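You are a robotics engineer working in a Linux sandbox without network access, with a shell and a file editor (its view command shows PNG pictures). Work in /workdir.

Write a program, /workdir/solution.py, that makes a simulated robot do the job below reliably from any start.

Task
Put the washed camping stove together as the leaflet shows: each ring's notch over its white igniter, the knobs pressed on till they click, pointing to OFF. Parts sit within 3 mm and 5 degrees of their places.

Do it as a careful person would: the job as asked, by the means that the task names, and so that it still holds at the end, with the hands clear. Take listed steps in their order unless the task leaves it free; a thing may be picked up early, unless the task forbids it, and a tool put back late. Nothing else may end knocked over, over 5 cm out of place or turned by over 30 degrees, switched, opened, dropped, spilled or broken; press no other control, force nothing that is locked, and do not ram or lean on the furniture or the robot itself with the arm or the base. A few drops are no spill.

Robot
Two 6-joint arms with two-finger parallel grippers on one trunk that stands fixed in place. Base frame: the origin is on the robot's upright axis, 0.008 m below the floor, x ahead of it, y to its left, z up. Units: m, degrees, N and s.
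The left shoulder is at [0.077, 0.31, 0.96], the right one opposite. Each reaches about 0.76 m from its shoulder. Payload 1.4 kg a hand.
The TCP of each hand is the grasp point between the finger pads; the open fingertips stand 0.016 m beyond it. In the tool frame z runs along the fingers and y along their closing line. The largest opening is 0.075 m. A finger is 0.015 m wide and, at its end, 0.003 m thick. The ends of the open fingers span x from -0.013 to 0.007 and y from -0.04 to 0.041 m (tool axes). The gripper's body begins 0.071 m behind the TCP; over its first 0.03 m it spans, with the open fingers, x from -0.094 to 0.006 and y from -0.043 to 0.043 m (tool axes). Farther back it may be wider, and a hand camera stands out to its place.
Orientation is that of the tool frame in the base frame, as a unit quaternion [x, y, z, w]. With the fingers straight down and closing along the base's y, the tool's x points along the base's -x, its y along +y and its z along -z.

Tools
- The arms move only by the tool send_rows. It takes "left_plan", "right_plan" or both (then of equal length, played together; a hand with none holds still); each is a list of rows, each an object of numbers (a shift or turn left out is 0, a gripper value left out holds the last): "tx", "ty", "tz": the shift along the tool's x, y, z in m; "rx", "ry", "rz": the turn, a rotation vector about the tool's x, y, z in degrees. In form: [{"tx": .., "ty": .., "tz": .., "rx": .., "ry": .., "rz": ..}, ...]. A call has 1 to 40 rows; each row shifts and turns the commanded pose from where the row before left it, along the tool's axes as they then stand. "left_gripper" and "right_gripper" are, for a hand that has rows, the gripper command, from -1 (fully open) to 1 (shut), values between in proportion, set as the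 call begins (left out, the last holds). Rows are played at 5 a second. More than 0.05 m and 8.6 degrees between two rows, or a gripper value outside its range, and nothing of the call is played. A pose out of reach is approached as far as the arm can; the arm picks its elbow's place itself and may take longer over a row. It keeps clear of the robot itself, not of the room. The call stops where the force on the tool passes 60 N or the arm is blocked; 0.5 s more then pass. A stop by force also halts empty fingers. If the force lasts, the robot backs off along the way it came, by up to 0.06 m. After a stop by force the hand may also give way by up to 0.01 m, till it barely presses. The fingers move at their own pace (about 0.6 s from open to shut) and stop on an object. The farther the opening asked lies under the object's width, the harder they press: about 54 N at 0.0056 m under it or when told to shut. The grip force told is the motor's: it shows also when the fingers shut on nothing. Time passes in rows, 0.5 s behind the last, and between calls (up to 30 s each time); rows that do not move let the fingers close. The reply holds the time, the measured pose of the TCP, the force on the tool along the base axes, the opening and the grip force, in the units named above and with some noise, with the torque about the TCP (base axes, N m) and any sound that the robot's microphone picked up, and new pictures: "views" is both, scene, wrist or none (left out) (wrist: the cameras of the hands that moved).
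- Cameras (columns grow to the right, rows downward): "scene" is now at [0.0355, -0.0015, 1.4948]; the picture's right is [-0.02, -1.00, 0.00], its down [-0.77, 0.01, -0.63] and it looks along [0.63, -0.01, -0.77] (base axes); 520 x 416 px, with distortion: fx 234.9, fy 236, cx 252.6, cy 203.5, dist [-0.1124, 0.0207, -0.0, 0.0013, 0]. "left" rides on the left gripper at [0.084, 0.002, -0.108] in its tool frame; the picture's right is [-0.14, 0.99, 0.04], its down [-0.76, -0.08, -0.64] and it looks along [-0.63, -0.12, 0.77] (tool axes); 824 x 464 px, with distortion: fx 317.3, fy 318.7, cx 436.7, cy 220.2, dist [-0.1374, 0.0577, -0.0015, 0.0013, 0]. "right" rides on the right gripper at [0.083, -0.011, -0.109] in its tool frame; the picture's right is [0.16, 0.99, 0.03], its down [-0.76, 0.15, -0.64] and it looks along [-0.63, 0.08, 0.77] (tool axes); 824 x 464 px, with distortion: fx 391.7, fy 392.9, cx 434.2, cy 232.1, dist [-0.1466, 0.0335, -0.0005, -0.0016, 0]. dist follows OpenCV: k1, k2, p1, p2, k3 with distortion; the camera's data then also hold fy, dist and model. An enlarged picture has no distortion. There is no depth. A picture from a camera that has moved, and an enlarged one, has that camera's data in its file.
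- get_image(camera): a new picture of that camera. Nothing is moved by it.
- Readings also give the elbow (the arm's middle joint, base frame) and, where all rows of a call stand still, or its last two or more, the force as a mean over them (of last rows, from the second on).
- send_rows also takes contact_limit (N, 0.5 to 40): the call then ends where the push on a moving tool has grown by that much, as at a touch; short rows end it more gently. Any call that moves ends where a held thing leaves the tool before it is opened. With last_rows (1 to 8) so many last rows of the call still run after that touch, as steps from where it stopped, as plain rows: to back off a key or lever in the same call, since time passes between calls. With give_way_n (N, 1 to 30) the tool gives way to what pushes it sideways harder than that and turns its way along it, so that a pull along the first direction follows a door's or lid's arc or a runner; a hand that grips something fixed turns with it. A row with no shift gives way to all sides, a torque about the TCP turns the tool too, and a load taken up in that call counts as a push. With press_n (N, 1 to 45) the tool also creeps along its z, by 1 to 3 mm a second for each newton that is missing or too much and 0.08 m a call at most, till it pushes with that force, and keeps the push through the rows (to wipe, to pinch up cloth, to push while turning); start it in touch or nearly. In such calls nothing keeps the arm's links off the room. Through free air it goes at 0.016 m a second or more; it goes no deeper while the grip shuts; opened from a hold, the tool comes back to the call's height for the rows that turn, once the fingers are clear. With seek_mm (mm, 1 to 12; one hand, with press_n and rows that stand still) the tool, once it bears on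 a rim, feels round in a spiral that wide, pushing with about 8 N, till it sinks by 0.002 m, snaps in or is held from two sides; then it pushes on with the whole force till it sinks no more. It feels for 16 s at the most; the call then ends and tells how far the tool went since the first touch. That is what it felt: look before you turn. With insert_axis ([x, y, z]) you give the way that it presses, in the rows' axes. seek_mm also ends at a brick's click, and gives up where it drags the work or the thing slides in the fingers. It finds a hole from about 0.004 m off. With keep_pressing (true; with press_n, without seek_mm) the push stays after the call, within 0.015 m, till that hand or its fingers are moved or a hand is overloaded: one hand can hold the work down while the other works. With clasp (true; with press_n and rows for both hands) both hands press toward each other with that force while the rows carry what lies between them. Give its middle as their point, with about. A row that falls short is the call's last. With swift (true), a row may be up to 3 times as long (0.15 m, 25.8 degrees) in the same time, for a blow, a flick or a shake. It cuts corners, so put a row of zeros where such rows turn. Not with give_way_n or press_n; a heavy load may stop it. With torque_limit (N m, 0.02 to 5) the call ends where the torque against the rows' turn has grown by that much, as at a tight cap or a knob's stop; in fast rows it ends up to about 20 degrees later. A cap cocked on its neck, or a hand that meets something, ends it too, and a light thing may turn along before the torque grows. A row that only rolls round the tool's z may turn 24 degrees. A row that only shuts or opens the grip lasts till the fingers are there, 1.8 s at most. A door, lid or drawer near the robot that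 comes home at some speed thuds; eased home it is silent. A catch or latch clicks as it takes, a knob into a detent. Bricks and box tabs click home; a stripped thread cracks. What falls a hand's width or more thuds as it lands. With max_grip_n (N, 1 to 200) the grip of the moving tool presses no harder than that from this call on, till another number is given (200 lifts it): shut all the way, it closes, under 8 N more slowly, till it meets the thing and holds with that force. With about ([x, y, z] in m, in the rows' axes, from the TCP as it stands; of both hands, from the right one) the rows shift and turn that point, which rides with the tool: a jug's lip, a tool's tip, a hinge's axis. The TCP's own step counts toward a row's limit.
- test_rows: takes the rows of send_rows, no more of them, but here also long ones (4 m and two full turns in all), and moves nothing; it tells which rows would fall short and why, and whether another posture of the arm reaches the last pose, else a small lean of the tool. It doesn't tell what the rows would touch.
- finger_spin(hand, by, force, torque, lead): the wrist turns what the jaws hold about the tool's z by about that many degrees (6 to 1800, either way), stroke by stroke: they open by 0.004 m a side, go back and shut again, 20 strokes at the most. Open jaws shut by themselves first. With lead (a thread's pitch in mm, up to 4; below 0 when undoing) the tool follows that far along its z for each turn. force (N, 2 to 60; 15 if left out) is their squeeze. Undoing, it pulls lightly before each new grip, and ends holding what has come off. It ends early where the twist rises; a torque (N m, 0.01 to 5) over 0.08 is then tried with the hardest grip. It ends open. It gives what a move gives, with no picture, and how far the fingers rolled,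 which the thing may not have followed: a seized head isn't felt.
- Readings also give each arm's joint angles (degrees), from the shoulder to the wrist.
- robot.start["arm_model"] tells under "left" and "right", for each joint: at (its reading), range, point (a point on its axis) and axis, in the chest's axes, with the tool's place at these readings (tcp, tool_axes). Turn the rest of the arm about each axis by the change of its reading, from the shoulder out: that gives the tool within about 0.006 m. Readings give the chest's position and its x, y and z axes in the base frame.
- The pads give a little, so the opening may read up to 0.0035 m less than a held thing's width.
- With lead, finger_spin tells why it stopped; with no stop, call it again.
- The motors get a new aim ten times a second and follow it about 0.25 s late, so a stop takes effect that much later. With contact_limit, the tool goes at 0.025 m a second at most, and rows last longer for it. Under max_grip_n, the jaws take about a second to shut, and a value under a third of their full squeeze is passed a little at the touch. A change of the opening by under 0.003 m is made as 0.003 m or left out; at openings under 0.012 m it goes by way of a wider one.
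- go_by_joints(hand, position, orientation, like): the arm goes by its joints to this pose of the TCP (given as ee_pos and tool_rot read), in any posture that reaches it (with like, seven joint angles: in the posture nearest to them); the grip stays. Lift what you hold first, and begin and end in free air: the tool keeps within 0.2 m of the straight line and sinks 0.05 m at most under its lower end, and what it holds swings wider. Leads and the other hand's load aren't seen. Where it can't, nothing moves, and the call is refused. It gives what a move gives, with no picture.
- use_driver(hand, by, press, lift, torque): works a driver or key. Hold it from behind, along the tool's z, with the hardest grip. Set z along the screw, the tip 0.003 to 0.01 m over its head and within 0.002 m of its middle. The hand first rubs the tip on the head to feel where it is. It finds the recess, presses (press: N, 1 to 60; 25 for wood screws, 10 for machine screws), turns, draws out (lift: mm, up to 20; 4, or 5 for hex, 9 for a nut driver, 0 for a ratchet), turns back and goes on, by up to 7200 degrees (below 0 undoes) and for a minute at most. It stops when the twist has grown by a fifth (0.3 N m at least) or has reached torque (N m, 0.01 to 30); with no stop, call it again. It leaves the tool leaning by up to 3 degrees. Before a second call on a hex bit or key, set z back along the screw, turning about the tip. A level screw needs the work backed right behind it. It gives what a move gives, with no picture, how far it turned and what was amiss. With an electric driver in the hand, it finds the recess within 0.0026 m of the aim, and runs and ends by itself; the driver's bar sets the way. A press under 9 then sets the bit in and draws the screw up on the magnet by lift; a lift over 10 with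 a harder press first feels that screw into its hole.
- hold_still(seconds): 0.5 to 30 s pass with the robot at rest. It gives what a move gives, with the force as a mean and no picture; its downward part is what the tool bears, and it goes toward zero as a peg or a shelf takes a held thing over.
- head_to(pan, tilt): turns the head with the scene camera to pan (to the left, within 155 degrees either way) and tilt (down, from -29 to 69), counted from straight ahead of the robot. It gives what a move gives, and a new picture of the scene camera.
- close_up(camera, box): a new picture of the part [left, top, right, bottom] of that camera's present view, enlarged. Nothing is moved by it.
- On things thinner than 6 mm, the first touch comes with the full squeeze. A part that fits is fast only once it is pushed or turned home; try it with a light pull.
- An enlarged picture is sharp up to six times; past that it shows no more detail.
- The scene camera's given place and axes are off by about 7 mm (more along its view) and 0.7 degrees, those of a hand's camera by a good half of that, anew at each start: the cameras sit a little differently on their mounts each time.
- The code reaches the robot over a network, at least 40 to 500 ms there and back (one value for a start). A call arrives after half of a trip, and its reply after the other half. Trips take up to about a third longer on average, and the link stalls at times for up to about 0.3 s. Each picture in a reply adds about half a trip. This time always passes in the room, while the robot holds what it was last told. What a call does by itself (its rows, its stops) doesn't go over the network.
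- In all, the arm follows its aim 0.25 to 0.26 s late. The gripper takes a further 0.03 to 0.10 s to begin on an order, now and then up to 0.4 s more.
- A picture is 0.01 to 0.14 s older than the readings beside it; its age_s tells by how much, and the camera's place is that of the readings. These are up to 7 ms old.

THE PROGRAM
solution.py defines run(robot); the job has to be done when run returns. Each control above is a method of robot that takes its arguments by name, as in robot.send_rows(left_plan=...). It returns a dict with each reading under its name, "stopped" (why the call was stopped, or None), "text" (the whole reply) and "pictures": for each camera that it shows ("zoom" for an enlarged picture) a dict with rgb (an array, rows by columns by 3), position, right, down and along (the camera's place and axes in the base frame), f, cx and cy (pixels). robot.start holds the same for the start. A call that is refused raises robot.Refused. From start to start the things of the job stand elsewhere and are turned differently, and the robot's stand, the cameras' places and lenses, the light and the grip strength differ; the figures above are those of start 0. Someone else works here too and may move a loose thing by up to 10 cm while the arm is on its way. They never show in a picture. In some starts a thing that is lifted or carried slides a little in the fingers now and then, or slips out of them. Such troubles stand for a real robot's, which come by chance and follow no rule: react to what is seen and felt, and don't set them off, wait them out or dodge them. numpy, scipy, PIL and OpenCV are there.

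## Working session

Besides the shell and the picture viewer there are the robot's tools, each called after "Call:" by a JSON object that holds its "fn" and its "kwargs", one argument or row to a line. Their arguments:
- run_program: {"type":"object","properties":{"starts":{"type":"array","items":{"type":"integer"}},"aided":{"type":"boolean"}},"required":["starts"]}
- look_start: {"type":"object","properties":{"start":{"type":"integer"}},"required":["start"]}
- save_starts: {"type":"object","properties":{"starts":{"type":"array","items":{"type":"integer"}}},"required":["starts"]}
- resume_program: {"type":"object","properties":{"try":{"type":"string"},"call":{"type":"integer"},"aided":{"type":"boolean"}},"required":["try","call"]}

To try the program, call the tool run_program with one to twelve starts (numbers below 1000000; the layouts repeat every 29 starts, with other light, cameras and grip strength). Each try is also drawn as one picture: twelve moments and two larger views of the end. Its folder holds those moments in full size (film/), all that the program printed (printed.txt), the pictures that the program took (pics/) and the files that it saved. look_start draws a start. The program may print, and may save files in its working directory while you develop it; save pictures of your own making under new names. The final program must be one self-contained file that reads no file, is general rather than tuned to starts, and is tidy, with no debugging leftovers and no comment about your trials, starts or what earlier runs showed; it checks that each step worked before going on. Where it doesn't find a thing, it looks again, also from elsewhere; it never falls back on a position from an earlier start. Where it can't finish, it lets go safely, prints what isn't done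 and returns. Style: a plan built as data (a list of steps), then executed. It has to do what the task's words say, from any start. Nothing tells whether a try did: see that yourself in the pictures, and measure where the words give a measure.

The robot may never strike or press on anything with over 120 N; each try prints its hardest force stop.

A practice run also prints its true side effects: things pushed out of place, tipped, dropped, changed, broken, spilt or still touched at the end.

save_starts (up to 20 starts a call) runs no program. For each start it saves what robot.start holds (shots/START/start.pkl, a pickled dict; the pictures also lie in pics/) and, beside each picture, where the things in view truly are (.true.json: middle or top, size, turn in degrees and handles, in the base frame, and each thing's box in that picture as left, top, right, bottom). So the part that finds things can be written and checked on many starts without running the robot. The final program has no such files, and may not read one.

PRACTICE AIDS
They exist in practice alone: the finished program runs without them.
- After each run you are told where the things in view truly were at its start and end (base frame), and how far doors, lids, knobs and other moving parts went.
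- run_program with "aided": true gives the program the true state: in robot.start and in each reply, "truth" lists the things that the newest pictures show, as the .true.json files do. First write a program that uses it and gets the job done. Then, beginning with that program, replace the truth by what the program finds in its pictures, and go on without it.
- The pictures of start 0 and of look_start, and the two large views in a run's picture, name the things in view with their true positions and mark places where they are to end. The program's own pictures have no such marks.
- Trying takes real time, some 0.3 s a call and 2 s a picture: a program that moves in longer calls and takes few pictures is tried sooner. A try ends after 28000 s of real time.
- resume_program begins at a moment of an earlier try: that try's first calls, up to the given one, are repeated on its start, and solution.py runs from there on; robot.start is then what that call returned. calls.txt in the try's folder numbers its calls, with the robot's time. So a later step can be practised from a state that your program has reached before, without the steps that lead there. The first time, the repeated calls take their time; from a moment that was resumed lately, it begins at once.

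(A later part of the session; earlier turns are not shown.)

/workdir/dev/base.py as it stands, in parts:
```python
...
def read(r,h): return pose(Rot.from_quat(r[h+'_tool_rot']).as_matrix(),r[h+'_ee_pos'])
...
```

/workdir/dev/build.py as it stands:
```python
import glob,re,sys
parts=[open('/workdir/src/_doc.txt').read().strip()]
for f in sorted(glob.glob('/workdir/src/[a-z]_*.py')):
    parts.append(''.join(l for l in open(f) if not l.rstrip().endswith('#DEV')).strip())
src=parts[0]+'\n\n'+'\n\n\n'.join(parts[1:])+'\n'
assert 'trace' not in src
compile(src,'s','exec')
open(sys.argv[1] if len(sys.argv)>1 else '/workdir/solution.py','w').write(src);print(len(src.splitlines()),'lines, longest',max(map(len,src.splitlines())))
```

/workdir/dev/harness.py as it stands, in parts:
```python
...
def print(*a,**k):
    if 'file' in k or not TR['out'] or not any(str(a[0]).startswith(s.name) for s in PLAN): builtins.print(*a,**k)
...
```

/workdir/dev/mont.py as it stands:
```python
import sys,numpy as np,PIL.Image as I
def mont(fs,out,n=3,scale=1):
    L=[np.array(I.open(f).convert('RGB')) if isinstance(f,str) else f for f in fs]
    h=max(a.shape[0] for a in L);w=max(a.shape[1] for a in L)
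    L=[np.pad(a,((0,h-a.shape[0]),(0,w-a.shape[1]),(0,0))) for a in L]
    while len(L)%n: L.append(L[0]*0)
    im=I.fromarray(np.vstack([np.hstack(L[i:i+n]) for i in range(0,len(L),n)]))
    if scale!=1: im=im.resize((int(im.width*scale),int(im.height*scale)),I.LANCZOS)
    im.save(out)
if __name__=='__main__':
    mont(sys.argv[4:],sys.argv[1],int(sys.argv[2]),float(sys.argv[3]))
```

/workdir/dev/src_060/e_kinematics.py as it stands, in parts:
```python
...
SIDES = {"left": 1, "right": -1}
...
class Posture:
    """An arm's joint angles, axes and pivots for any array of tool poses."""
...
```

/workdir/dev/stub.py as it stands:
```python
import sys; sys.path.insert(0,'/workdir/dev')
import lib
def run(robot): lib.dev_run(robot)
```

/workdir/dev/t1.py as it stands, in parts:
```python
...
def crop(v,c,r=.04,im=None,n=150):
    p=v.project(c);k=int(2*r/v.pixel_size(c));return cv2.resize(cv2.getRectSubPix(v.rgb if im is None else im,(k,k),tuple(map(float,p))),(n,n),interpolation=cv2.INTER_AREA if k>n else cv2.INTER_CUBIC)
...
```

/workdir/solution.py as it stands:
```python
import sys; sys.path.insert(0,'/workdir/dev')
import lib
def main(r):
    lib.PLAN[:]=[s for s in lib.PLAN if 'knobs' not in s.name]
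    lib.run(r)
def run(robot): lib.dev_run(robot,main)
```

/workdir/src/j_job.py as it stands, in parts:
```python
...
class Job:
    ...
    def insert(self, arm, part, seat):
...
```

```bash
cd /workdir && grep -E "leg|width|SETB|seated" runs/067_start174/trace.txt | cut -c1-150; cp -r src dev/src_067; python dev/build.py && python -m pyflakes solution.py 2>&1 | head; grep -nE "truth|open\(|pickle|trace|DEV|start [0-9]|trial|debug|TODO" solution.py; python - <<'EOF'
import ast,re,collections
s=open('/workdir/solution.py').read();t=ast.parse(s)
names=set()
for n in ast.walk(t):
    if isinstance(n,(ast.FunctionDef,ast.ClassDef)): names.add(n.name)
for n in t.body:
    if isinstance(n,ast.Assign):
        for x in ast.walk(n.targets[0]):
            if isinstance(x,ast.Name): names.add(x.id)
    if isinstance(n,(ast.Import,ast.ImportFrom)):
        names|={a.asname or a.name for a in n.names}
c=collections.Counter(re.findall(r'\w+',s))
print('unused:',[n for n in names if c[n]<2])
EOF
grep -n "#" solution.py | grep -v "# ---" | cut -c1-170
```

```text
0 leg support 1 left lean 50 w 7.2 open 35 lev 49 sw -27 head -0 from [0.77 0.43] to [0.71 0.45] last False
10 width 0.0077 0.007222
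29 leg support 1 left lean 45 w 7.2 open 19 lev 30 sw 0 head -0 from [0.71 0.45] to [0.68 0.05] last True
39 width 0.0074 0.007222
90 seated support (0.9 0.5 0.7 -0.1 -0.2 -0.1) True
2210 lines, longest 126
python3.13: No module named pyflakes
unused: ['__str__']
120:        self.tints, self.is_toned = (tint,), True    # the mixes of red, green and blue in which it is looked for
122:        self.faces = []                  # the planes of each block
123:        self.balls = np.zeros((0, 4))    # and a ball round it
186:        return slopes[..., 0] if self.is_toned else 1.4 * norm(slopes, axis=-1)    # creases are faint
209:        # A toned outline is lost in front of the same shape as well as behind it.
217:# Nominal millimetres. The stove's frame lies in the middle of its top plate, x to the right, y to the back.
226:PADS = (0, 0, 10 * MM)    # where the fingers bear on what they hold, in the tool frame
227:# Cuts through a finger, in the tool frame: z, back x, front x, inner y, outer y.
462:    share: float = 0.0       # of the edges that should show, those found in place
464:    quality: float = 0.0     # the share, lessened where the picture's edges run another way
588:PARKED = np.array([0.145, 0.535, 1.02])    # where the left hand waits
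589:TRUNK = np.array([0.15, 0.4, 0.88])    # a top corner of the block that bears the shoulders
593:STIFFNESS = np.array([80, 80, 80, 10, 10, 10])    # of the joints, in N m a radian
594:BACKLASH = 0.11 * DEG    # of the shoulder's gear, either way
595:MOST_GIVE = 0.218        # a tool that stays much farther from its command counts as blocked
596:FARTHEST = 0.78          # that the fingertips get from a shoulder's axis
598:FLEX = 0.05              # of the links, as a share of the joints' give
709:WEIGHT = {"ring": 0.3, "cap": 0.6, "support": 4.0, "knob": 0.2}    # roughly, in newtons
720:    bay: int = None          # where on the stove it sits; None while it is loose
721:    tries: int = 0           # at getting it there
757:    sizes: tuple             # of the burners, from left to right
759:    extent: np.ndarray = None    # points that are known to lie over the table
760:    margin: float = 3 * MM       # kept beside things
846:                 (self.on_stove(0, STOVE_HALF[1], -10), (STOVE_HALF[0] - 20, 22), 0),    # the gas inlet
847:                 (self.on_stove(0, 320, 220), (260, 100), 0),                            # the leaflet
878:STOP_COST = 4            # of putting a part down on its way, against the awkwardness of a grip
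879:SWING_ROOM = 28          # millimetres between the open fingers and a bar that lies askew to them
880:SWING_GRIPS = {51: 26, POST: 33}    # on such a bar: the distance from the support's middle, and the fingertips' height
881:DROOP_ROOM = 70 * MM     # kept under a heavy part that may swivel down in the fingers
882:HOVER = 30 * MM          # a held part waits this far over the place where it is to stand
883:WAIST = {"ring": 18, "cap": 7, "knob": 5}    # the height at which a round part is widest
884:# The tilts in degrees at which a round part can come to rest, and the greatest from which it falls upright.
891:    pose: np.ndarray         # of the tool, in the part's frame
893:    lever: float             # from the part's axis to the pads
909:    # headings, distance short of the part's axis, height of the fingertips, width, cost
1041:    standing = costs_at(goals, roomy) + np.clip(leans / (8 * DEG) - 5.5, 0, None) ** 2    # a flat hand sees little
1042:    if part.kind == "knob":    # it is pressed on by its bar, best in a stiff posture
1046:    if part.kind == "support":    # it is heavy, and droops when it is held far from its middle
1084:    askew = norm(sources[:, :3, 2] - part.pose[:3, 2], axis=1)    # the closing pads put a little of that right
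1210:CONVINCING = 0.62        # the least quality of a fit that is believed
1211:LEAST_MERIT = {"ring": 1.2, "cap": 1.65, "knob": 1.65, "support": 1.65}    # the same for a fallen part
1215:# How high the outlines of a part lie that show from above, and how far inside its radius.
1491:        below += [ray[:, 2] < world.table] * (part.kind == "support")    # it may lean on the stove
1509:SAFE_TWIST = 0.18        # newton metres about the closing line
1510:BEARING = 8 * MM         # a tool that stays this far above its command is held up by more than friction
1521:        self.play = 0.0                  # of the shoulder's gear
1522:        self.load = self.hold = None     # the part in the hand, and its pose in the tool frame
1523:        self.weight = 0.0                # of that part
1689:USUAL_HEIGHT = 0.795     # of a stove's top on a table; only the first guess at its distance
1691:CAUGHT = {"ring": 4, "cap": 3.6, "support": 1.7, "knob": 3.4}    # a part that stops higher over its seat is on a rim
1692:EASY_REACH = 0.675       # from a shoulder's axis to a burner
1693:MOST_DRAWN = 0.040       # the stove stays this near to where it stood
1694:PLAIN_TRIES = 2          # at fitting a part; later ones are rehearsed with an empty hand
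1814:        # A fitted part is half hidden by the others, so it takes clear evidence to doubt it.
1841:        for kinds in (("support", "cap", "knob"), ("ring",)):    # a cap may turn out to hide a ring
2041:        with contextlib.suppress(Setback):    # the very push that does it may be cut short
2153:        arm.drag(-12 * MM * unit(way))    # back off any part that it has pushed along, to leave room for the fingers
```

Call:
{"fn": "run_program", "kwargs": {
  "starts": [406,407,408,409,410,411,412,413,414,415]
}}

```text
start 406: the program ran to its end; ended at 971 s after 862 calls; force stops 0; side effects: none; picture: runs/068_start406/film.png
truly, at the start (base frame, m): medium burner ring middle [0.492, 0.27, 0.76], turned -93.0 degrees; medium burner cap middle [0.449, 0.019, 0.753], turned -111.0 degrees; pan support middle [0.608, 0.555, 0.769], turned -28.0 degrees; small burner ring middle [0.549, -0.299, 0.76], turned -165.0 degrees; small burner cap middle [0.405, -0.358, 0.753], turned 18.0 degrees; pan support middle [0.744, 0.464, 0.769], turned 139.0 degrees; large burner ring middle [0.487, -0.423, 0.76], turned 15.0 degrees; large burner cap middle [0.452, 0.11, 0.753], turned -72.0 degrees; pan support middle [0.696, -0.331, 0.769], turned 121.0 degrees; stove knob middle [0.492, 0.177, 0.76], turned 113.0 degrees; stove knob middle [0.391, -0.196, 0.76], turned -54.0 degrees; stove knob middle [0.42, -0.095, 0.76], turned -20.0 degrees
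truly, at the end (base frame, m): medium burner ring middle [0.697, 0.21, 0.812], turned -98.0 degrees; medium burner cap middle [0.697, 0.209, 0.823], turned -119.0 degrees; pan support middle [0.697, 0.21, 0.82], turned -98.0 degrees; small burner ring middle [0.676, 0.061, 0.812], turned -98.0 degrees; small burner cap middle [0.676, 0.061, 0.823], turned 100.0 degrees; pan support middle [0.676, 0.061, 0.82], turned 82.0 degrees; large burner ring middle [0.654, -0.087, 0.812], turned -98.0 degrees; large burner cap middle [0.654, -0.087, 0.823], turned -95.0 degrees; pan support middle [0.655, -0.087, 0.82], turned 82.0 degrees; stove knob middle [0.581, 0.226, 0.818], turned -98.0 degrees; stove knob middle [0.54, -0.07, 0.818], turned -98.0 degrees; stove knob middle [0.561, 0.078, 0.818], turned -98.0 degrees
The stove is put together.

start 407: the program ran to its end; ended at 960 s after 747 calls; force stops 0; side effects: none; picture: runs/068_start407/film.png
truly, at the start (base frame, m): medium burner ring middle [0.354, -0.348, 0.753], turned 162.0 degrees; medium burner cap middle [0.459, 0.187, 0.746], turned 78.0 degrees; pan support middle [0.596, 0.345, 0.763], turned 107.0 degrees; small burner ring middle [0.473, 0.428, 0.753], turned 25.0 degrees; small burner cap middle [0.422, -0.095, 0.746], turned -74.0 degrees; pan support middle [0.798, 0.283, 0.763], turned 94.0 degrees; large burner ring middle [0.355, -0.263, 0.753], turned 169.0 degrees; large burner cap middle [0.541, -0.463, 0.746], turned -27.0 degrees; pan support middle [0.677, -0.412, 0.763], turned 172.0 degrees; stove knob middle [0.423, 0.133, 0.753], turned -176.0 degrees; stove knob middle [0.449, -0.323, 0.753], turned -75.0 degrees; stove knob middle [0.414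, 0.047, 0.753], turned 91.0 degrees; camping stove middle [0.615, -0.021, 0.778], turned -101.0 degrees
truly, at the end (base frame, m): medium burner ring middle [0.667, 0.127, 0.806], turned -100.0 degrees; medium burner cap middle [0.667, 0.127, 0.818], turned 142.0 degrees; pan support middle [0.668, 0.126, 0.814], turned 79.0 degrees; small burner ring middle [0.638, -0.025, 0.806], turned -101.0 degrees; small burner cap middle [0.638, -0.025, 0.818], turned -25.0 degrees; pan support middle [0.638, -0.026, 0.814], turned 79.0 degrees; large burner ring middle [0.608, -0.177, 0.806], turned -101.0 degrees; large burner cap middle [0.608, -0.177, 0.818], turned 22.0 degrees; pan support middle [0.607, -0.176, 0.814], turned 169.0 degrees; stove knob middle [0.55, 0.149, 0.813], turned -101.0 degrees; stove knob middle [0.49, -0.154, 0.813], turned -101.0 degrees; stove knob middle [0.52, -0.002, 0.813], turned -101.0 degrees
The stove is put together.

start 408: the program ran to its end; ended at 1159 s after 841 calls; force stops 0; side effects: none; picture: runs/068_start408/film.png
truly, at the start (base frame, m): medium burner ring middle [0.414, -0.066, 0.745], turned 67.0 degrees; medium burner cap middle [0.393, 0.188, 0.737], turned 2.0 degrees; pan support middle [0.442, 0.634, 0.756], turned -179.0 degrees; small burner ring middle [0.429, -0.163, 0.745], turned 171.0 degrees; small burner cap middle [0.458, -0.312, 0.737], turned 43.0 degrees; pan support middle [0.66, 0.648, 0.756], turned 26.0 degrees; large burner ring middle [0.521, -0.162, 0.745], turned 20.0 degrees; large burner cap middle [0.397, 0.304, 0.737], turned -139.0 degrees; pan support middle [0.695, -0.118, 0.756], turned -71.0 degrees; stove knob middle [0.434, 0.499, 0.745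], turned -21.0 degrees; stove knob middle [0.409, 0.09, 0.745], turned -85.0 degrees; stove knob middle [0.652, -0.249, 0.745], turned 137.0 degrees
truly, at the end (base frame, m): medium burner ring middle [0.623, 0.375, 0.803], turned -87.0 degrees; medium burner cap middle [0.624, 0.374, 0.816], turned -41.0 degrees; pan support middle [0.632, 0.207, 0.812], turned -177.0 degrees; small burner ring middle [0.633, 0.207, 0.803], turned -87.0 degrees; small burner cap middle [0.634, 0.207, 0.816], turned 135.0 degrees; pan support middle [0.624, 0.374, 0.812], turned 3.0 degrees; large burner ring middle [0.641, 0.04, 0.803], turned -87.0 degrees; large burner cap middle [0.641, 0.04, 0.816], turned 133.0 degrees; pan support middle [0.641, 0.039, 0.812], turned -87.0 degrees; stove knob middle [0.494, 0.367, 0.81], turned -87.0 degrees; stove knob middle [0.503, 0.2, 0.81], turned -87.0 degrees; stove knob middle [0.512, 0.033, 0.81], turned -86.0 degrees
The stove is put together.

start 409: the program ran to its end; ended at 1330 s after 1048 calls; force stops 1, the hardest at 60 N; side effects: none; picture: runs/068_start409/film.png
truly, at the start (base frame, m): medium burner ring middle [0.496, 0.154, 0.744], turned -15.0 degrees; medium burner cap middle [0.449, 0.216, 0.737], turned 50.0 degrees; pan support middle [0.459, 0.54, 0.755], turned -141.0 degrees; small burner ring middle [0.67, -0.283, 0.744], turned 129.0 degrees; small burner cap middle [0.514, 0.049, 0.737], turned -139.0 degrees; pan support middle [0.659, 0.593, 0.755], turned -80.0 degrees; large burner ring middle [0.535, -0.146, 0.744], turned -57.0 degrees; large burner cap middle [0.494, -0.033, 0.737], turned -71.0 degrees; pan support middle [0.738, -0.108, 0.755], turned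 65.0 degrees; stove knob middle [0.442, 0.322, 0.744], turned -29.0 degrees; stove knob middle [0.628, -0.219, 0.744], turned 53.0 degrees; stove knob middle [0.46, 0.062, 0.744], turned 136.0 degrees; camping stove middle [0.669, 0.206, 0.771], turned -77.0 degrees
truly, at the end (base frame, m): medium burner ring middle [0.663, 0.413, 0.801], turned -87.0 degrees; medium burner cap middle [0.663, 0.414, 0.814], turned 23.0 degrees; pan support middle [0.663, 0.413, 0.81], turned -177.0 degrees; small burner ring middle [0.67, 0.25, 0.801], turned -86.0 degrees; small burner cap middle [0.67, 0.251, 0.814], turned -101.0 degrees; pan support middle [0.671, 0.25, 0.81], turned -87.0 degrees; large burner ring middle [0.678, 0.087, 0.801], turned -86.0 degrees; large burner cap middle [0.678, 0.087, 0.814], turned -99.0 degrees; pan support middle [0.676, 0.086, 0.81], turned 3.0 degrees; stove knob middle [0.536, 0.407, 0.808], turned -89.0 degrees; stove knob middle [0.551, 0.08, 0.808], turned -88.0 degrees; stove knob middle [0.544, 0.243, 0.808], turned -88.0 degrees
put the caps on the rings: the small cap does not go into its place
set the pan supports into the wells: the support is not where it was
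The stove is put together.

start 410: the program ran to its end; ended at 1015 s after 762 calls; force stops 0; side effects: none; picture: runs/068_start410/film.png
truly, at the start (base frame, m): medium burner ring middle [0.334, -0.265, 0.754], turned 37.0 degrees; medium burner cap middle [0.51, 0.167, 0.747], turned 154.0 degrees; pan support middle [0.56, 0.371, 0.764], turned -86.0 degrees; small burner ring middle [0.541, -0.566, 0.754], turned 174.0 degrees; small burner cap middle [0.395, -0.367, 0.747], turned -106.0 degrees; pan support middle [0.727, 0.279, 0.764], turned -175.0 degrees; large burner ring middle [0.409, -0.57, 0.754], turned -110.0 degrees; large burner cap middle [0.448, 0.023, 0.747], turned -166.0 degrees; pan support middle [0.547, -0.441, 0.764], turned 171.0 degrees; stove knob middle [0.586, 0.202, 0.754], turned -48.0 degrees; stove knob middle [0.515, 0.225, 0.754], turned -34.0 degrees; stove knob middle [0.392, -0.19, 0.754], turned -18.0 degrees; camping stove middle [0.62, -0.095, 0.779], turned -104.0 degrees
truly, at the end (base frame, m): medium burner cap middle [0.679, 0.048, 0.819], turned 95.0 degrees; pan support middle [0.679, 0.048, 0.815], turned -104.0 degrees; small burner ring middle [0.643, -0.1, 0.807], turned -104.0 degrees; small burner cap middle [0.643, -0.1, 0.819], turned -15.0 degrees; pan support middle [0.642, -0.1, 0.815], turned 166.0 degrees; large burner ring middle [0.605, -0.249, 0.807], turned -104.0 degrees; large burner cap middle [0.605, -0.249, 0.819], turned 180.0 degrees; pan support middle [0.606, -0.249, 0.815], turned 166.0 degrees; stove knob middle [0.527, -0.072, 0.813], turned -104.0 degrees; stove knob middle [0.564, 0.077, 0.813], turned -104.0 degrees; stove knob middle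 [0.491, -0.22, 0.813], turned -103.0 degrees
seat the rings with their notches over the igniters: the medium ring is not where it was
The stove is put together.

start 411: the program ran to its end; ended at 1426 s after 910 calls; force stops 0; side effects: none; picture: runs/068_start411/film.png
truly, at the start (base frame, m): medium burner ring middle [0.535, -0.291, 0.754], turned 179.0 degrees; medium burner cap middle [0.352, 0.496, 0.746], turned -176.0 degrees; pan support middle [0.5, 0.655, 0.764], turned 12.0 degrees; small burner ring middle [0.405, 0.064, 0.754], turned -39.0 degrees; small burner cap middle [0.41, -0.002, 0.746], turned 77.0 degrees; pan support middle [0.663, 0.691, 0.764], turned -166.0 degrees; large burner ring middle [0.462, -0.155, 0.754], turned 1.0 degrees; large burner cap middle [0.411, 0.179, 0.746], turned 142.0 degrees; pan support middle [0.709, -0.172, 0.764], turned -6.0 degrees; stove knob middle [0.514, 0.525, 0.754], turned -23.0 degrees; stove knob middle [0.368, 0.391, 0.754], turned -2.0 degrees; stove knob middle [0.446, -0.067, 0.754], turned -168.0 degrees; camping stove middle [0.596, 0.221, 0.781], turned -76.0 degrees
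truly, at the end (base frame, m): medium burner ring middle [0.58, 0.389, 0.812], turned -76.0 degrees; medium burner cap middle [0.579, 0.389, 0.825], turned 109.0 degrees; pan support middle [0.58, 0.39, 0.821], turned 14.0 degrees; small burner ring middle [0.621, 0.226, 0.812], turned -76.0 degrees; small burner cap middle [0.621, 0.226, 0.825], turned 88.0 degrees; pan support middle [0.621, 0.227, 0.821], turned -166.0 degrees; large burner ring middle [0.66, 0.065, 0.812], turned -76.0 degrees; large burner cap middle [0.66, 0.065, 0.825], turned 81.0 degrees; pan support middle [0.66, 0.065, 0.821], turned 14.0 degrees; stove knob middle [0.454, 0.358, 0.819], turned -76.0 degrees; stove knob middle [0.495, 0.196, 0.819], turned -76.0 degrees; stove knob middle [0.535, 0.033, 0.819], turned -76.0 degrees
seat the rings with their notches over the igniters: the left arm stopped in row 6 (left hand): the held thing left the tool; the commanded pose is now the measured one
set the pan supports into the wells: the support has slid too far in the fingers
The stove is put together.

start 412: the program ran to its end; ended at 968 s after 831 calls; force stops 0; side effects: none; picture: runs/068_start412/film.png
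truly, at the start (base frame, m): medium burner ring middle [0.499, -0.262, 0.744], turned -81.0 degrees; medium burner cap middle [0.425, -0.378, 0.736], turned -94.0 degrees; pan support middle [0.524, 0.483, 0.754], turned -157.0 degrees; small burner ring middle [0.41, -0.138, 0.744], turned 130.0 degrees; small burner cap middle [0.39, 0.023, 0.736], turned 71.0 degrees; pan support middle [0.784, 0.384, 0.754], turned -102.0 degrees; large burner ring middle [0.395, -0.295, 0.744], turned 0.0 degrees; large burner cap middle [0.431, 0.27, 0.736], turned -15.0 degrees; pan support middle [0.744, -0.294, 0.754], turned 8.0 degrees; stove knob middle [0.438, 0.334, 0.744], turned -29.0 degrees; stove knob middle [0.453, 0.197, 0.744], turned -163.0 degrees; stove knob middle [0.335, -0.398, 0.744], turned 133.0 degrees; camping stove middle [0.62, 0.063, 0.77], turned -100.0 degrees
truly, at the end (base frame, m): medium burner ring middle [0.671, 0.217, 0.8], turned -99.0 degrees; medium burner cap middle [0.67, 0.217, 0.812], turned 46.0 degrees; pan support middle [0.672, 0.217, 0.808], turned 170.0 degrees; small burner ring middle [0.644, 0.058, 0.8], turned -100.0 degrees; small burner cap middle [0.645, 0.058, 0.812], turned 33.0 degrees; pan support middle [0.644, 0.058, 0.808], turned -100.0 degrees; large burner ring middle [0.616, -0.1, 0.8], turned -102.0 degrees; large burner cap middle [0.617, -0.1, 0.812], turned -129.0 degrees; pan support middle [0.615, -0.102, 0.808], turned -10.0 degrees; stove knob middle [0.548, 0.239, 0.806], turned -100.0 degrees; stove knob middle [0.52, 0.08, 0.806], turned -100.0 degrees; stove knob middle [0.493, -0.079, 0.806], turned -99.0 degrees
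The stove is put together.

start 413: the program ran to its end; ended at 919 s after 809 calls; force stops 0; side effects: none; picture: runs/068_start413/film.png
truly, at the start (base frame, m): medium burner ring middle [0.474, -0.177, 0.744], turned -82.0 degrees; medium burner cap middle [0.393, 0.1, 0.736], turned -90.0 degrees; pan support middle [0.44, 0.554, 0.754], turned -70.0 degrees; small burner ring middle [0.341, 0.378, 0.744], turned -124.0 degrees; small burner cap middle [0.438, -0.091, 0.736], turned -174.0 degrees; pan support middle [0.614, 0.503, 0.754], turned -18.0 degrees; large burner ring middle [0.356, 0.198, 0.744], turned 22.0 degrees; large burner cap middle [0.352, 0.295, 0.736], turned -99.0 degrees; pan support middle [0.712, -0.181, 0.754], turned 128.0 degrees; stove knob middle [0.414, -0.152, 0.744], turned -111.0 degrees; stove knob middle [0.54, -0.381, 0.744], turned 143.0 degrees; stove knob middle [0.397, -0.001, 0.744], turned 37.0 degrees; camping stove middle [0.593, 0.154, 0.77], turned -82.0 degrees
truly, at the end (base frame, m): medium burner ring middle [0.594, 0.321, 0.801], turned -82.0 degrees; medium burner cap middle [0.594, 0.321, 0.814], turned -112.0 degrees; pan support middle [0.594, 0.321, 0.81], turned -82.0 degrees; small burner ring middle [0.618, 0.157, 0.801], turned -82.0 degrees; small burner cap middle [0.618, 0.156, 0.814], turned -151.0 degrees; pan support middle [0.617, 0.157, 0.81], turned 8.0 degrees; large burner ring middle [0.642, -0.006, 0.801], turned -79.0 degrees; large burner cap middle [0.642, -0.006, 0.814], turned -136.0 degrees; pan support middle [0.64, -0.007, 0.81], turned 98.0 degrees; stove knob middle [0.49, 0.139, 0.808], turned -82.0 degrees; stove knob middle [0.514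, -0.025, 0.808], turned -82.0 degrees; stove knob middle [0.467, 0.303, 0.808], turned -82.0 degrees
The stove is put together.

start 414: the program ran to its end; ended at 760 s after 679 calls; force stops 0; side effects: none; picture: runs/068_start414/film.png
truly, at the start (base frame, m): medium burner ring middle [0.392, -0.311, 0.756], turned -7.0 degrees; medium burner cap middle [0.335, 0.024, 0.749], turned 51.0 degrees; pan support middle [0.401, 0.562, 0.766], turned -145.0 degrees; small burner ring middle [0.47, 0.366, 0.756], turned 153.0 degrees; small burner cap middle [0.329, 0.249, 0.749], turned -80.0 degrees; pan support middle [0.7, 0.459, 0.766], turned -174.0 degrees; large burner ring middle [0.412, -0.414, 0.756], turned -152.0 degrees; large burner cap middle [0.334, -0.088, 0.749], turned 163.0 degrees; pan support middle [0.605, -0.354, 0.766], turned -50.0 degrees; stove knob middle [0.326, -0.191, 0.756], turned 163.0 degrees; stove knob middle [0.315, 0.116, 0.756], turned -86.0 degrees; stove knob middle [0.472, -0.192, 0.756], turned -91.0 degrees; camping stove middle [0.544, 0.087, 0.781], turned -89.0 degrees
truly, at the end (base frame, m): medium burner ring middle [0.564, 0.243, 0.81], turned -89.0 degrees; medium burner cap middle [0.565, 0.242, 0.822], turned 37.0 degrees; pan support middle [0.564, 0.242, 0.818], turned -179.0 degrees; small burner ring middle [0.566, 0.087, 0.81], turned -89.0 degrees; small burner cap middle [0.566, 0.087, 0.822], turned -19.0 degrees; pan support middle [0.567, 0.087, 0.818], turned -179.0 degrees; large burner ring middle [0.569, -0.066, 0.81], turned -89.0 degrees; large burner cap middle [0.569, -0.066, 0.822], turned -136.0 degrees; pan support middle [0.568, -0.068, 0.818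], turned 1.0 degrees; stove knob middle [0.447, 0.086, 0.816], turned -90.0 degrees; stove knob middle [0.445, 0.24, 0.816], turned -89.0 degrees; stove knob middle [0.45, -0.069, 0.816], turned -89.0 degrees
The stove is put together.

start 415: the program ran to its end; ended at 970 s after 892 calls; force stops 0; side effects: none; picture: runs/068_start415/film.png
truly, at the start (base frame, m): medium burner ring middle [0.503, -0.19, 0.75], turned 76.0 degrees; medium burner cap middle [0.364, 0.411, 0.742], turned 4.0 degrees; pan support middle [0.372, 0.567, 0.761], turned -100.0 degrees; small burner ring middle [0.356, 0.168, 0.75], turned 1.0 degrees; small burner cap middle [0.345, 0.057, 0.742], turned -85.0 degrees; pan support middle [0.563, 0.546, 0.761], turned -6.0 degrees; large burner ring middle [0.391, -0.294, 0.75], turned 80.0 degrees; large burner cap middle [0.36, -0.079, 0.742], turned -40.0 degrees; pan support middle [0.702, -0.235, 0.761], turned 4.0 degrees; stove knob middle [0.335, 0.274, 0.75], turned -77.0 degrees; stove knob middle [0.408, -0.368, 0.75], turned -147.0 degrees; stove knob middle [0.567, -0.276, 0.75], turned 141.0 degrees; camping stove middle [0.57, 0.141, 0.777], turned -85.0 degrees
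truly, at the end (base frame, m): medium burner ring middle [0.581, 0.309, 0.808], turned -85.0 degrees; medium burner cap middle [0.582, 0.31, 0.821], turned -35.0 degrees; pan support middle [0.581, 0.31, 0.817], turned -175.0 degrees; small burner ring middle [0.595, 0.143, 0.808], turned -85.0 degrees; small burner cap middle [0.594, 0.143, 0.821], turned 10.0 degrees; pan support middle [0.594, 0.145, 0.817], turned 5.0 degrees; large burner ring middle [0.609, -0.022, 0.808], turned -85.0 degrees; large burner cap middle [0.609, -0.023, 0.821], turned 25.0 degrees; pan support middle [0.61, -0.023, 0.817], turned 5.0 degrees; stove knob middle [0.452, 0.299, 0.815], turned -86.0 degrees; stove knob middle [0.481, -0.034, 0.815], turned -85.0 degrees; stove knob middle [0.466, 0.132, 0.815], turned -85.0 degrees
seat the rings with their notches over the igniters: the left arm stopped in row 6 (left hand): the held thing left the tool; the commanded pose is now the measured one
The stove is put together.
```

```bash
cd /workdir && cp solution.py dev/final_068.py; ls runs/068_start409 runs/068_start409/film; cat runs/068_start409/printed.txt; sed -n 1,3p runs/068_start409/calls.txt | cut -c1-250; grep -niE "stop|force" runs/068_start409/calls.txt | cut -c1-250 | head; ls runs/068_start409/pics | wc -l
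```

```text
runs/068_start409:
calls.txt
film
film.png
pics
printed.txt
solution.py

runs/068_start409/film:
00_0s.png
01_45s.png
02_137s.png
03_210s.png
04_294s.png
05_435s.png
06_616s.png
07_741s.png
08_856s.png
09_1009s.png
10_1210s.png
11_1330s.png
put the caps on the rings: the small cap does not go into its place
set the pan supports into the wells: the support is not where it was
The stove is put together.
1 4.7 s send_rows
2 8.2 s send_rows
3 9.4 s head_to
688
```

View /workdir/runs/068_start409/film.png

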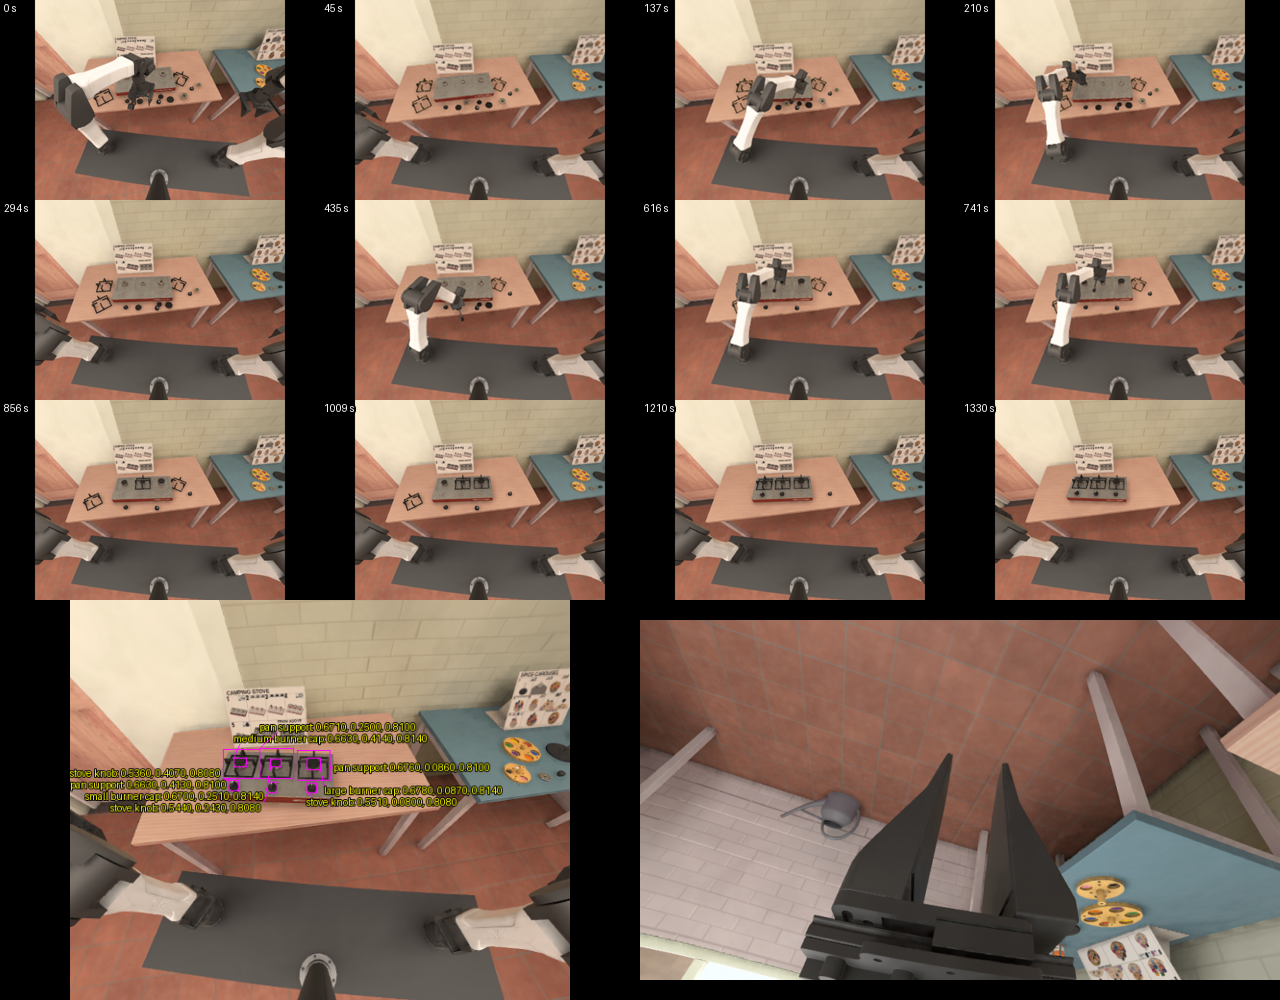

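```bash
cd /workdir && cp dev/stub.py solution.py; cd runs/068_start409; python - <<'EOF'
import glob,json,os,sys
sys.path.insert(0,'/workdir/dev')
from mont import mont
import numpy as np, PIL.Image as I
fs=sorted(glob.glob('pics/*scene*.png'),key=lambda f:int(os.path.basename(f).split('_')[0]))
print([os.path.basename(f) for f in fs][-12:])
fs=[f for f in fs if 'zoom' not in f][-6:]
mont([np.array(I.open(f).convert('RGB').crop((130,110,390,230)).resize((650,300),I.LANCZOS)) for f in fs],'/workdir/v/m409.png',2)
EOF
```

```text
['329_scene.png', '404_scene.png', '463_scene.png', '588_scene.png', '649_scene.png', '659_scene.png', '714_scene.png', '841_scene.png', '894_scene.png', '955_scene.png', '1013_scene.png', '1098_scene.png']
```

View /workdir/v/m409.png

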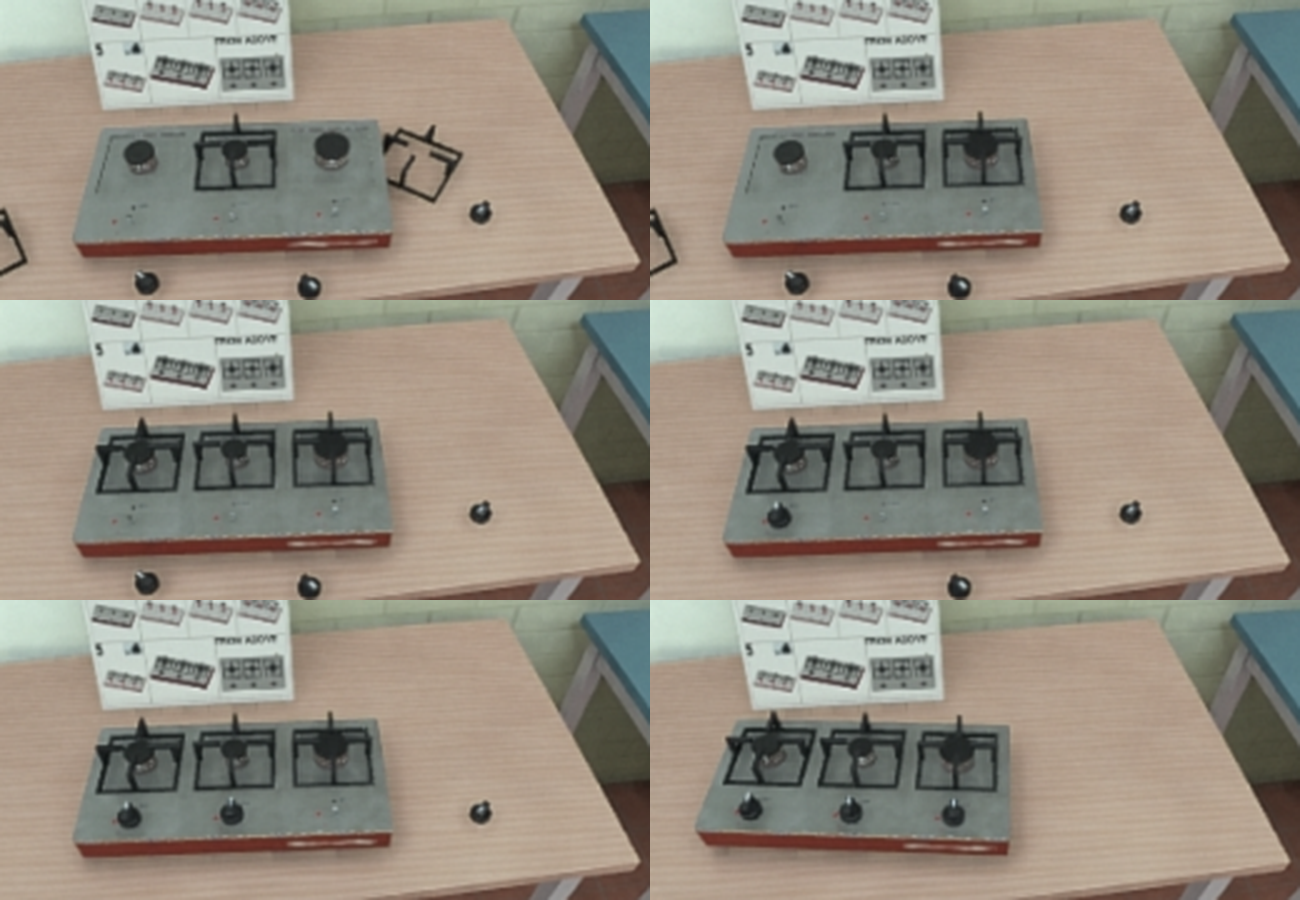

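Call:
{"fn": "run_program", "kwargs": {
  "starts": [409],
  "aided": true
}}

```text
start 409: the program ran to its end; ended at 1286 s after 975 calls; force stops 0; side effects: none; picture: runs/069_start409/film.png
truly, at the start (base frame, m): medium burner ring middle [0.496, 0.154, 0.744], turned -15.0 degrees; medium burner cap middle [0.449, 0.216, 0.737], turned 50.0 degrees; pan support middle [0.459, 0.54, 0.755], turned -141.0 degrees; small burner ring middle [0.67, -0.283, 0.744], turned 129.0 degrees; small burner cap middle [0.514, 0.049, 0.737], turned -139.0 degrees; pan support middle [0.659, 0.593, 0.755], turned -80.0 degrees; large burner ring middle [0.535, -0.146, 0.744], turned -57.0 degrees; large burner cap middle [0.494, -0.033, 0.737], turned -71.0 degrees; pan support middle [0.738, -0.108, 0.755], turned 65.0 degrees; stove knob middle [0.442, 0.322, 0.744], turned -29.0 degrees; stove knob middle [0.628, -0.219, 0.744], turned 53.0 degrees; stove knob middle [0.46, 0.062, 0.744], turned 136.0 degrees; camping stove middle [0.669, 0.206, 0.771], turned -77.0 degrees
truly, at the end (base frame, m): medium burner ring middle [0.651, 0.37, 0.801], turned -83.0 degrees; medium burner cap middle [0.652, 0.369, 0.814], turned 13.0 degrees; pan support middle [0.671, 0.208, 0.81], turned -173.0 degrees; small burner ring middle [0.672, 0.208, 0.801], turned -82.0 degrees; small burner cap middle [0.673, 0.208, 0.814], turned -127.0 degrees; pan support middle [0.651, 0.37, 0.81], turned -83.0 degrees; large burner ring middle [0.693, 0.046, 0.801], turned -80.0 degrees; large burner cap middle [0.694, 0.047, 0.814], turned -94.0 degrees; pan support middle [0.693, 0.045, 0.81], turned 8.0 degrees; stove knob middle [0.525, 0.353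, 0.808], turned -84.0 degrees; stove knob middle [0.568, 0.029, 0.808], turned -84.0 degrees; stove knob middle [0.546, 0.191, 0.808], turned -84.0 degrees
The stove is put together.
cpu 91
```

```bash
cd /workdir && n=$(grep -n "leg knob" runs/069_start409/trace.txt | tail -1 | cut -d: -f1); grep "leg knob" runs/069_start409/trace.txt | cut -c1-140; grep " press " runs/069_start409/trace.txt | cut -c1-80| grep -E "snap| (30|34|38|42|46) "; tail -n +$n runs/069_start409/trace.txt | awk '/foot/{f=1} f' | grep -vE "still|  : |press " | sed 's/truth-est.*//' | cut -c1-150 | head -24; tail -42 runs/068_start409/calls.txt | tr '\n' ';'; ls runs/068_start409/pics | sort -n | grep png | tail -26 | tr '\n' ' '; grep -n "def straining" -A22 src/e_kinematics.py
```

```text
769 leg knob 0 left lean 15 w 12.6 open 25 lev 0 sw 0 head 90 from [0.44 0.32] to [0.52 0.36] last True
829 leg knob 1 left lean 15 w 12.6 open 25 lev 0 sw 0 head 90 from [0.46 0.07] to [0.54 0.19] last True
887 leg knob 2 right lean 34 w 12.6 open 25 lev 0 sw 0 head -90 from [ 0.63 -0.22] to [0.48 0.02] last False
919 leg knob 2 left lean 34 w 12.6 open 25 lev 0 sw 0 head 90 from [0.48 0.02] to [0.57 0.03] last True
815 press 30 [-0.1 -0.8 29.4] []
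816 press 34 [-1.1  1.2 35. ] ['snap']
872 press 30 [-1.3  0.2 29. ] []
873 press 34 [ 0.8  1.1 33.1] []
874 press 38 [-6.   1.7 37.1] ['snap']
959 press 30 [ 1.3  0.2 30.3] []
960 press 34 [ 2.2 -1.2 34.4] []
961 press 38 [ 0.4 -0.4 40.1] ['snap']
954 foot 0.00181 (0.8 -0.2 1.7 -0.4 0.1 -0.2)
955   . L 3 lag (-28.4 14.2 -43.8 3.4 8.5 -0.3) F [ 3. -2. 10.] w 0.0116   
956   . L 3 lag (-54.7 25.5 -72.7 5.9 14.3 -0.4) F [ 1. -1. 15.] w 0.0116   
957   . L 3 lag (-80.1 39.2 -97.6 8.1 20.4 -0.7) F [-2.  0. 19.] w 0.0116   
958   . L 2 lag (-103.0 47.7 -115.0 10.1 24.9 -0.8) F [ 2. -1. 25.] w 0.0116   
959   . L 2 lag (-124.4 58.6 -126.5 11.8 29.8 -0.9) F [ 1.  0. 30.] w 0.0116   
960   . L 2 lag (-143.9 68.9 -141.2 13.1 33.7 -0.5) F [ 2. -1. 34.] w 0.0116   
961   . L 1 lag (-139.3 59.5 -154.4 11.0 32.2 -0.6) F [ 0. -0. 40.] w 0.0116   ['heard: snap']
962   . L 7 lag (-55.2 23.7 -77.5 5.3 14.0 -1.0) F [-3.  2. 14.] w 0.0116   
963   . L 5 lag (-3.3 -0.3 -4.8 0.2 1.0 -0.4) F [ 0. -0.  4.] w 0.0116   
964   . L 1 lag (-3.8 -0.7 -5.2 0.2 1.1 -0.5) F [0. 1. 0.] w 0.0246 {'left_gripper': 0.34274771069294885}  
965   . L 6 lag (0.5 1.0 11.5 -0.4 -0.7 0.3) F [-0.  0.  0.] w 0.0246   
966   . L 4 lag (3.3 -0.1 11.2 -0.6 -1.1 0.5) F [ 2. -2. -1.] w 0.0246   
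967 stove L [sh 1.00 q 0.87 n 75] (-0.1 -0.2 -0.0 -0.0 0.0 -0.1)
968 spot knob [sh 0.99 q 0.85 n 89] moved (0.3 0.1 0.5 -0.0 0.0 -1.6) 
968 seated knob (0.3 0.1 0.5 -0.0 0.0 -1.6) True
969   . L 43 lag (-24.0 -8.1 6.9 -1.4 -0.3 2.7) F [1. 1. 1.] w 0.0246   
970   . L 43 lag (-6.5 -2.6 0.7 -0.5 -0.6 0.4) F [1. 0. 1.] w 0.0246   
974 follow [sh 0.87 q 0.73 n 58] (-0.3 -0.2 -0.0 -0.0 0.0 0.0)
975 missing []
1007 1283.5 s send_rows;1008 1285.0 s send_rows;1009 1286.2 s send_rows;1010 1286.4 s get_image;1011 1286.7 s close_up;1012 1291.2 s send_rows;1013 1291.4 s get_image;1014 1291.8 s close_up;1015 1292.8 s send_rows;1016 1293.1 s get_image;1017 1293.5 s close_up;1018 1294.5 s send_rows;1019 1295.4 s send_rows;1020 1296.4 s send_rows;1021 1297.3 s send_rows;1022 1298.2 s send_rows;1023 1299.1 s send_rows;1024 1300.0 s send_rows;1025 1300.9 s send_rows;1026 1301.8 s send_rows;1027 1302.8 s send_rows;1028 1303.0 s get_image;1029 1303.3 s close_up;1030 1304.8 s send_rows;1031 1306.1 s send_rows;1032 1307.4 s send_rows;1033 1308.5 s send_rows;1034 1309.7 s send_rows;1035 1311.3 s send_rows;1036 1312.2 s send_rows;1037 1313.3 s send_rows;1038 1315.2 s send_rows;1039 1316.8 s send_rows;1040 1317.0 s get_image;1041 1317.4 s close_up;1042 1326.6 s send_rows;1043 1327.7 s send_rows;1044 1327.9 s get_image;1045 1328.2 s close_up;1046 1328.5 s close_up;1047 1328.8 s close_up;1048 1329.8 s close_up;1022_right.png 1023_zoom.png 1032_right.png 1033_zoom.png 1035_right.png 1046_right.png 1047_zoom.png 1052_left.png 1053_zoom.png 1055_left.png 1056_zoom.png 1064_left.png 1065_zoom.png 1067_left.png 1068_zoom.png 1070_left.png 1071_zoom.png 1082_left.png 1083_zoom.png 1094_left.png 1095_zoom.png 1098_scene.png 1099_zoom.png 1100_zoom.png 1101_zoom.png 1102_zoom.png 48:    def straining(self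, force, point=FINGERTIPS):
49-        """The commands under which the soft joints, in these postures, exert a force at a point of the tool."""
50-        levers = apply(self.poses, [point]) - self.pivots
51-        strains = dot(np.cross(levers, force), self.axes) / STIFFNESS
52-        moves = frame(rotation(self.axes * strains[..., None]), self.pivots) @ frame(origin=-self.pivots)
53-        return functools.reduce(np.matmul, np.moveaxis(moves, -3, 0)) @ self.poses
54-
55-    def give(self, force):
56-        return norm((self.straining(force) - self.poses)[..., :3, 3], axis=-1)
57-
58-    def error_terms(self):
59-        """How each unknown of a Calibration shifts and turns the tool: one row of six for each."""
60-        tcp, axes = self.poses[..., None, :3, 3], self.poses[..., :3, :3].swapaxes(-1, -2)
61-        eye = np.broadcast_to(np.eye(3), axes.shape)
62-        joints = np.concatenate([np.cross(self.axes, tcp - self.pivots), self.axes], -1)
63-        weight = self.pivots[..., 5:, :] + 0.06 * axes[..., 2:, :]
64-        sag = -joints * np.cross(self.axes, weight - self.pivots)[..., 2:]
65-        base = np.block([[eye, 0 * eye], [np.cross(eye, tcp - self.pivots[..., :1, :]), eye]])
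66-        tool = np.block([[axes, 0 * eye], [0 * eye, axes]])
67-        return np.concatenate([joints, base[..., :3, :], joints, sag, base, tool], -2)
68-
69-
70-class Calibration:
```

```bash
cd /workdir && sed -n 1,47p src/e_kinematics.py; cat > dev/k19.py <<'EOF'
import sys; sys.path.insert(0,'/workdir/dev')
import lib
globals().update({k:v for k,v in vars(lib).items() if not k.startswith('__')})
M=pickle.load(open('/workdir/runs/069_start409/moves.pkl','rb'))
for n,name,c,r,load,F,o in M:
    if 953<=n<=963:
        P=Posture(SIDES[name],c);print(n,c[:3,3].round(3),(P.angles/DEG).round(0),round(P.leeway/DEG,1),'|',(Posture(SIDES[name],r).angles/DEG).round(0),F)
for k in ('1070_left','1082_left','1094_left'):
    p=json.load(open(f'/workdir/runs/068_start409/pics/{k}.json'));print(k,np.round(p['position'],3),np.round(p['along'],2))
mont([f'/workdir/runs/068_start409/pics/{k}.png' for k in ('1082_left','1083_zoom','1094_left','1095_zoom')],'/workdir/v/m409.png',2,.7)
EOF
python dev/k19.py
```

```text
# ---------------------------------------------------------------- kinematics

SIDES = {"left": 1, "right": -1}
SHOULDER, SHOULDER_OUT = np.array([0.06, 0.3, 0.96]), 0.02
PARKED = np.array([0.145, 0.535, 1.02])    # where the left hand waits
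TRUNK = np.array([0.15, 0.4, 0.88])    # a top corner of the block that bears the shoulders
UPPER_ARM, FOREARM, FOREARM_BEND, WRIST_LINK = 0.264, np.hypot(0.245, 0.06), np.arctan2(0.06, 0.245), 0.074
WRIST = np.array([-0.044, 0.0, -0.1663])
JOINT_LIMITS = np.array([[-110, -80, 34, -86, -82, -113], [110, 110, 160, 86, 82, 113]]) * DEG
STIFFNESS = np.array([80, 80, 80, 10, 10, 10])    # of the joints, in N m a radian
BACKLASH = 0.11 * DEG    # of the shoulder's gear, either way
MOST_GIVE = 0.218        # a tool that stays much farther from its command counts as blocked
FARTHEST = 0.78          # that the fingertips get from a shoulder's axis
FINGERTIPS = np.array([0, 0, 0.015])
FLEX = 0.05              # of the links, as a share of the joints' give


def tool_pose(origin, yaw, lean):
    """Fingers pointing down, swung by lean toward the heading yaw, with a level closing line."""
    return upright(origin, yaw) @ frame(rotation((0, np.pi - lean, 0)))


class Posture:
    """An arm's joint angles, axes and pivots for any array of tool poses."""

    def __init__(self, side, poses):
        self.poses = poses
        shoulder = SHOULDER * [1, side, 1]
        wrist = poses[..., :3, 3] + poses[..., :3, :3] @ WRIST
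        out = unit((wrist - shoulder) * [1, 1, 0])
        across, fingers = np.cross(UP, out), poses[..., :3, 2]
        link = unit(fingers - dot(fingers, across)[..., None] * across)
        root, end = shoulder + SHOULDER_OUT * out, wrist - WRIST_LINK * link
        span = end - root
        bend = np.arccos(np.clip((dot(span, span) - UPPER_ARM ** 2 - FOREARM ** 2) / (2 * UPPER_ARM * FOREARM), -1, 1))
        lift = (np.arctan2(dot(span, out), span[..., 2])
                - np.arctan2(FOREARM * np.sin(bend), UPPER_ARM + FOREARM * np.cos(bend)))
        elbow = root + UPPER_ARM * (np.sin(lift)[..., None] * out + np.cos(lift)[..., None] * UP)
        self.angles = np.stack([
            np.arctan2(out[..., 1], out[..., 0]), lift, bend + FOREARM_BEND,
            wrapped(np.arctan2(dot(link, out), link[..., 2]) - lift - bend - FOREARM_BEND),
            np.arcsin(dot(fingers, across)),
            np.arctan2(dot(poses[..., :3, 0], across), dot(poses[..., :3, 1], across))], -1)
        self.axes = np.stack([UP + 0 * out, across, across, across, np.cross(link, across), fingers], -2)
        self.pivots = np.stack([shoulder + 0 * out, root, elbow, end, wrist, wrist], -2)
        self.leeway = np.minimum(self.angles - JOINT_LIMITS[0], JOINT_LIMITS[1] - self.angles).min(-1)

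955 [0.54 0.04 0.78] [-32.  63.  54.  45.  19. -35.] 20.1 | [-32.  59.  54.  40.  21. -35.] [ 2.7 -2.2  9.7]
956 [0.51 0.05 0.75] [-32.  65.  57.  47.  18. -35.] 23.1 | [-32.  59.  54.  40.  20. -34.] [ 1.1 -0.8 15. ]
957 [0.48 0.06 0.72] [-32.  67.  59.  49.  16. -34.] 24.9 | [-32.  59.  54.  40.  20. -34.] [-1.9  0.3 19.1]
958 [0.45 0.07 0.7 ] [-32.  69.  60.  51.  15. -34.] 26.0 | [-32.  60.  54.  41.  20. -34.] [ 2.1 -0.6 25.4]
959 [0.43 0.08 0.69] [-32.  72.  61.  54.  14. -34.] 26.9 | [-32.  60.  55.  40.  20. -34.] [ 1.3  0.2 30.3]
960 [0.41 0.09 0.67] [-32.  74.  62.  55.  13. -34.] 28.4 | [-33.  60.  54.  40.  20. -34.] [ 2.2 -1.2 34.4]
961 [0.41 0.08 0.66] [-33.  75.  62.  51.  12. -35.] 28.3 | [-33.  60.  55.  40.  20. -34.] [ 0.4 -0.4 40.1]
962 [0.51 0.05 0.74] [-33.  65.  58.  45.  17. -34.] 24.0 | [-32.  60.  54.  40.  21. -34.] [-3.2  1.6 13.6]
963 [0.56 0.02 0.82] [-32.  60.  54.  40.  21. -34.] 19.5 | [-32.  59.  54.  40.  21. -34.] [ 0.  -0.1  3.9]
1070_left [0.43 0.01 0.89] [ 0.93  0.01 -0.36]
1082_left [0.43 0.01 0.87] [ 0.94  0.02 -0.34]
1094_left [0.42 0.02 0.88] [ 0.92  0.01 -0.4 ]
```

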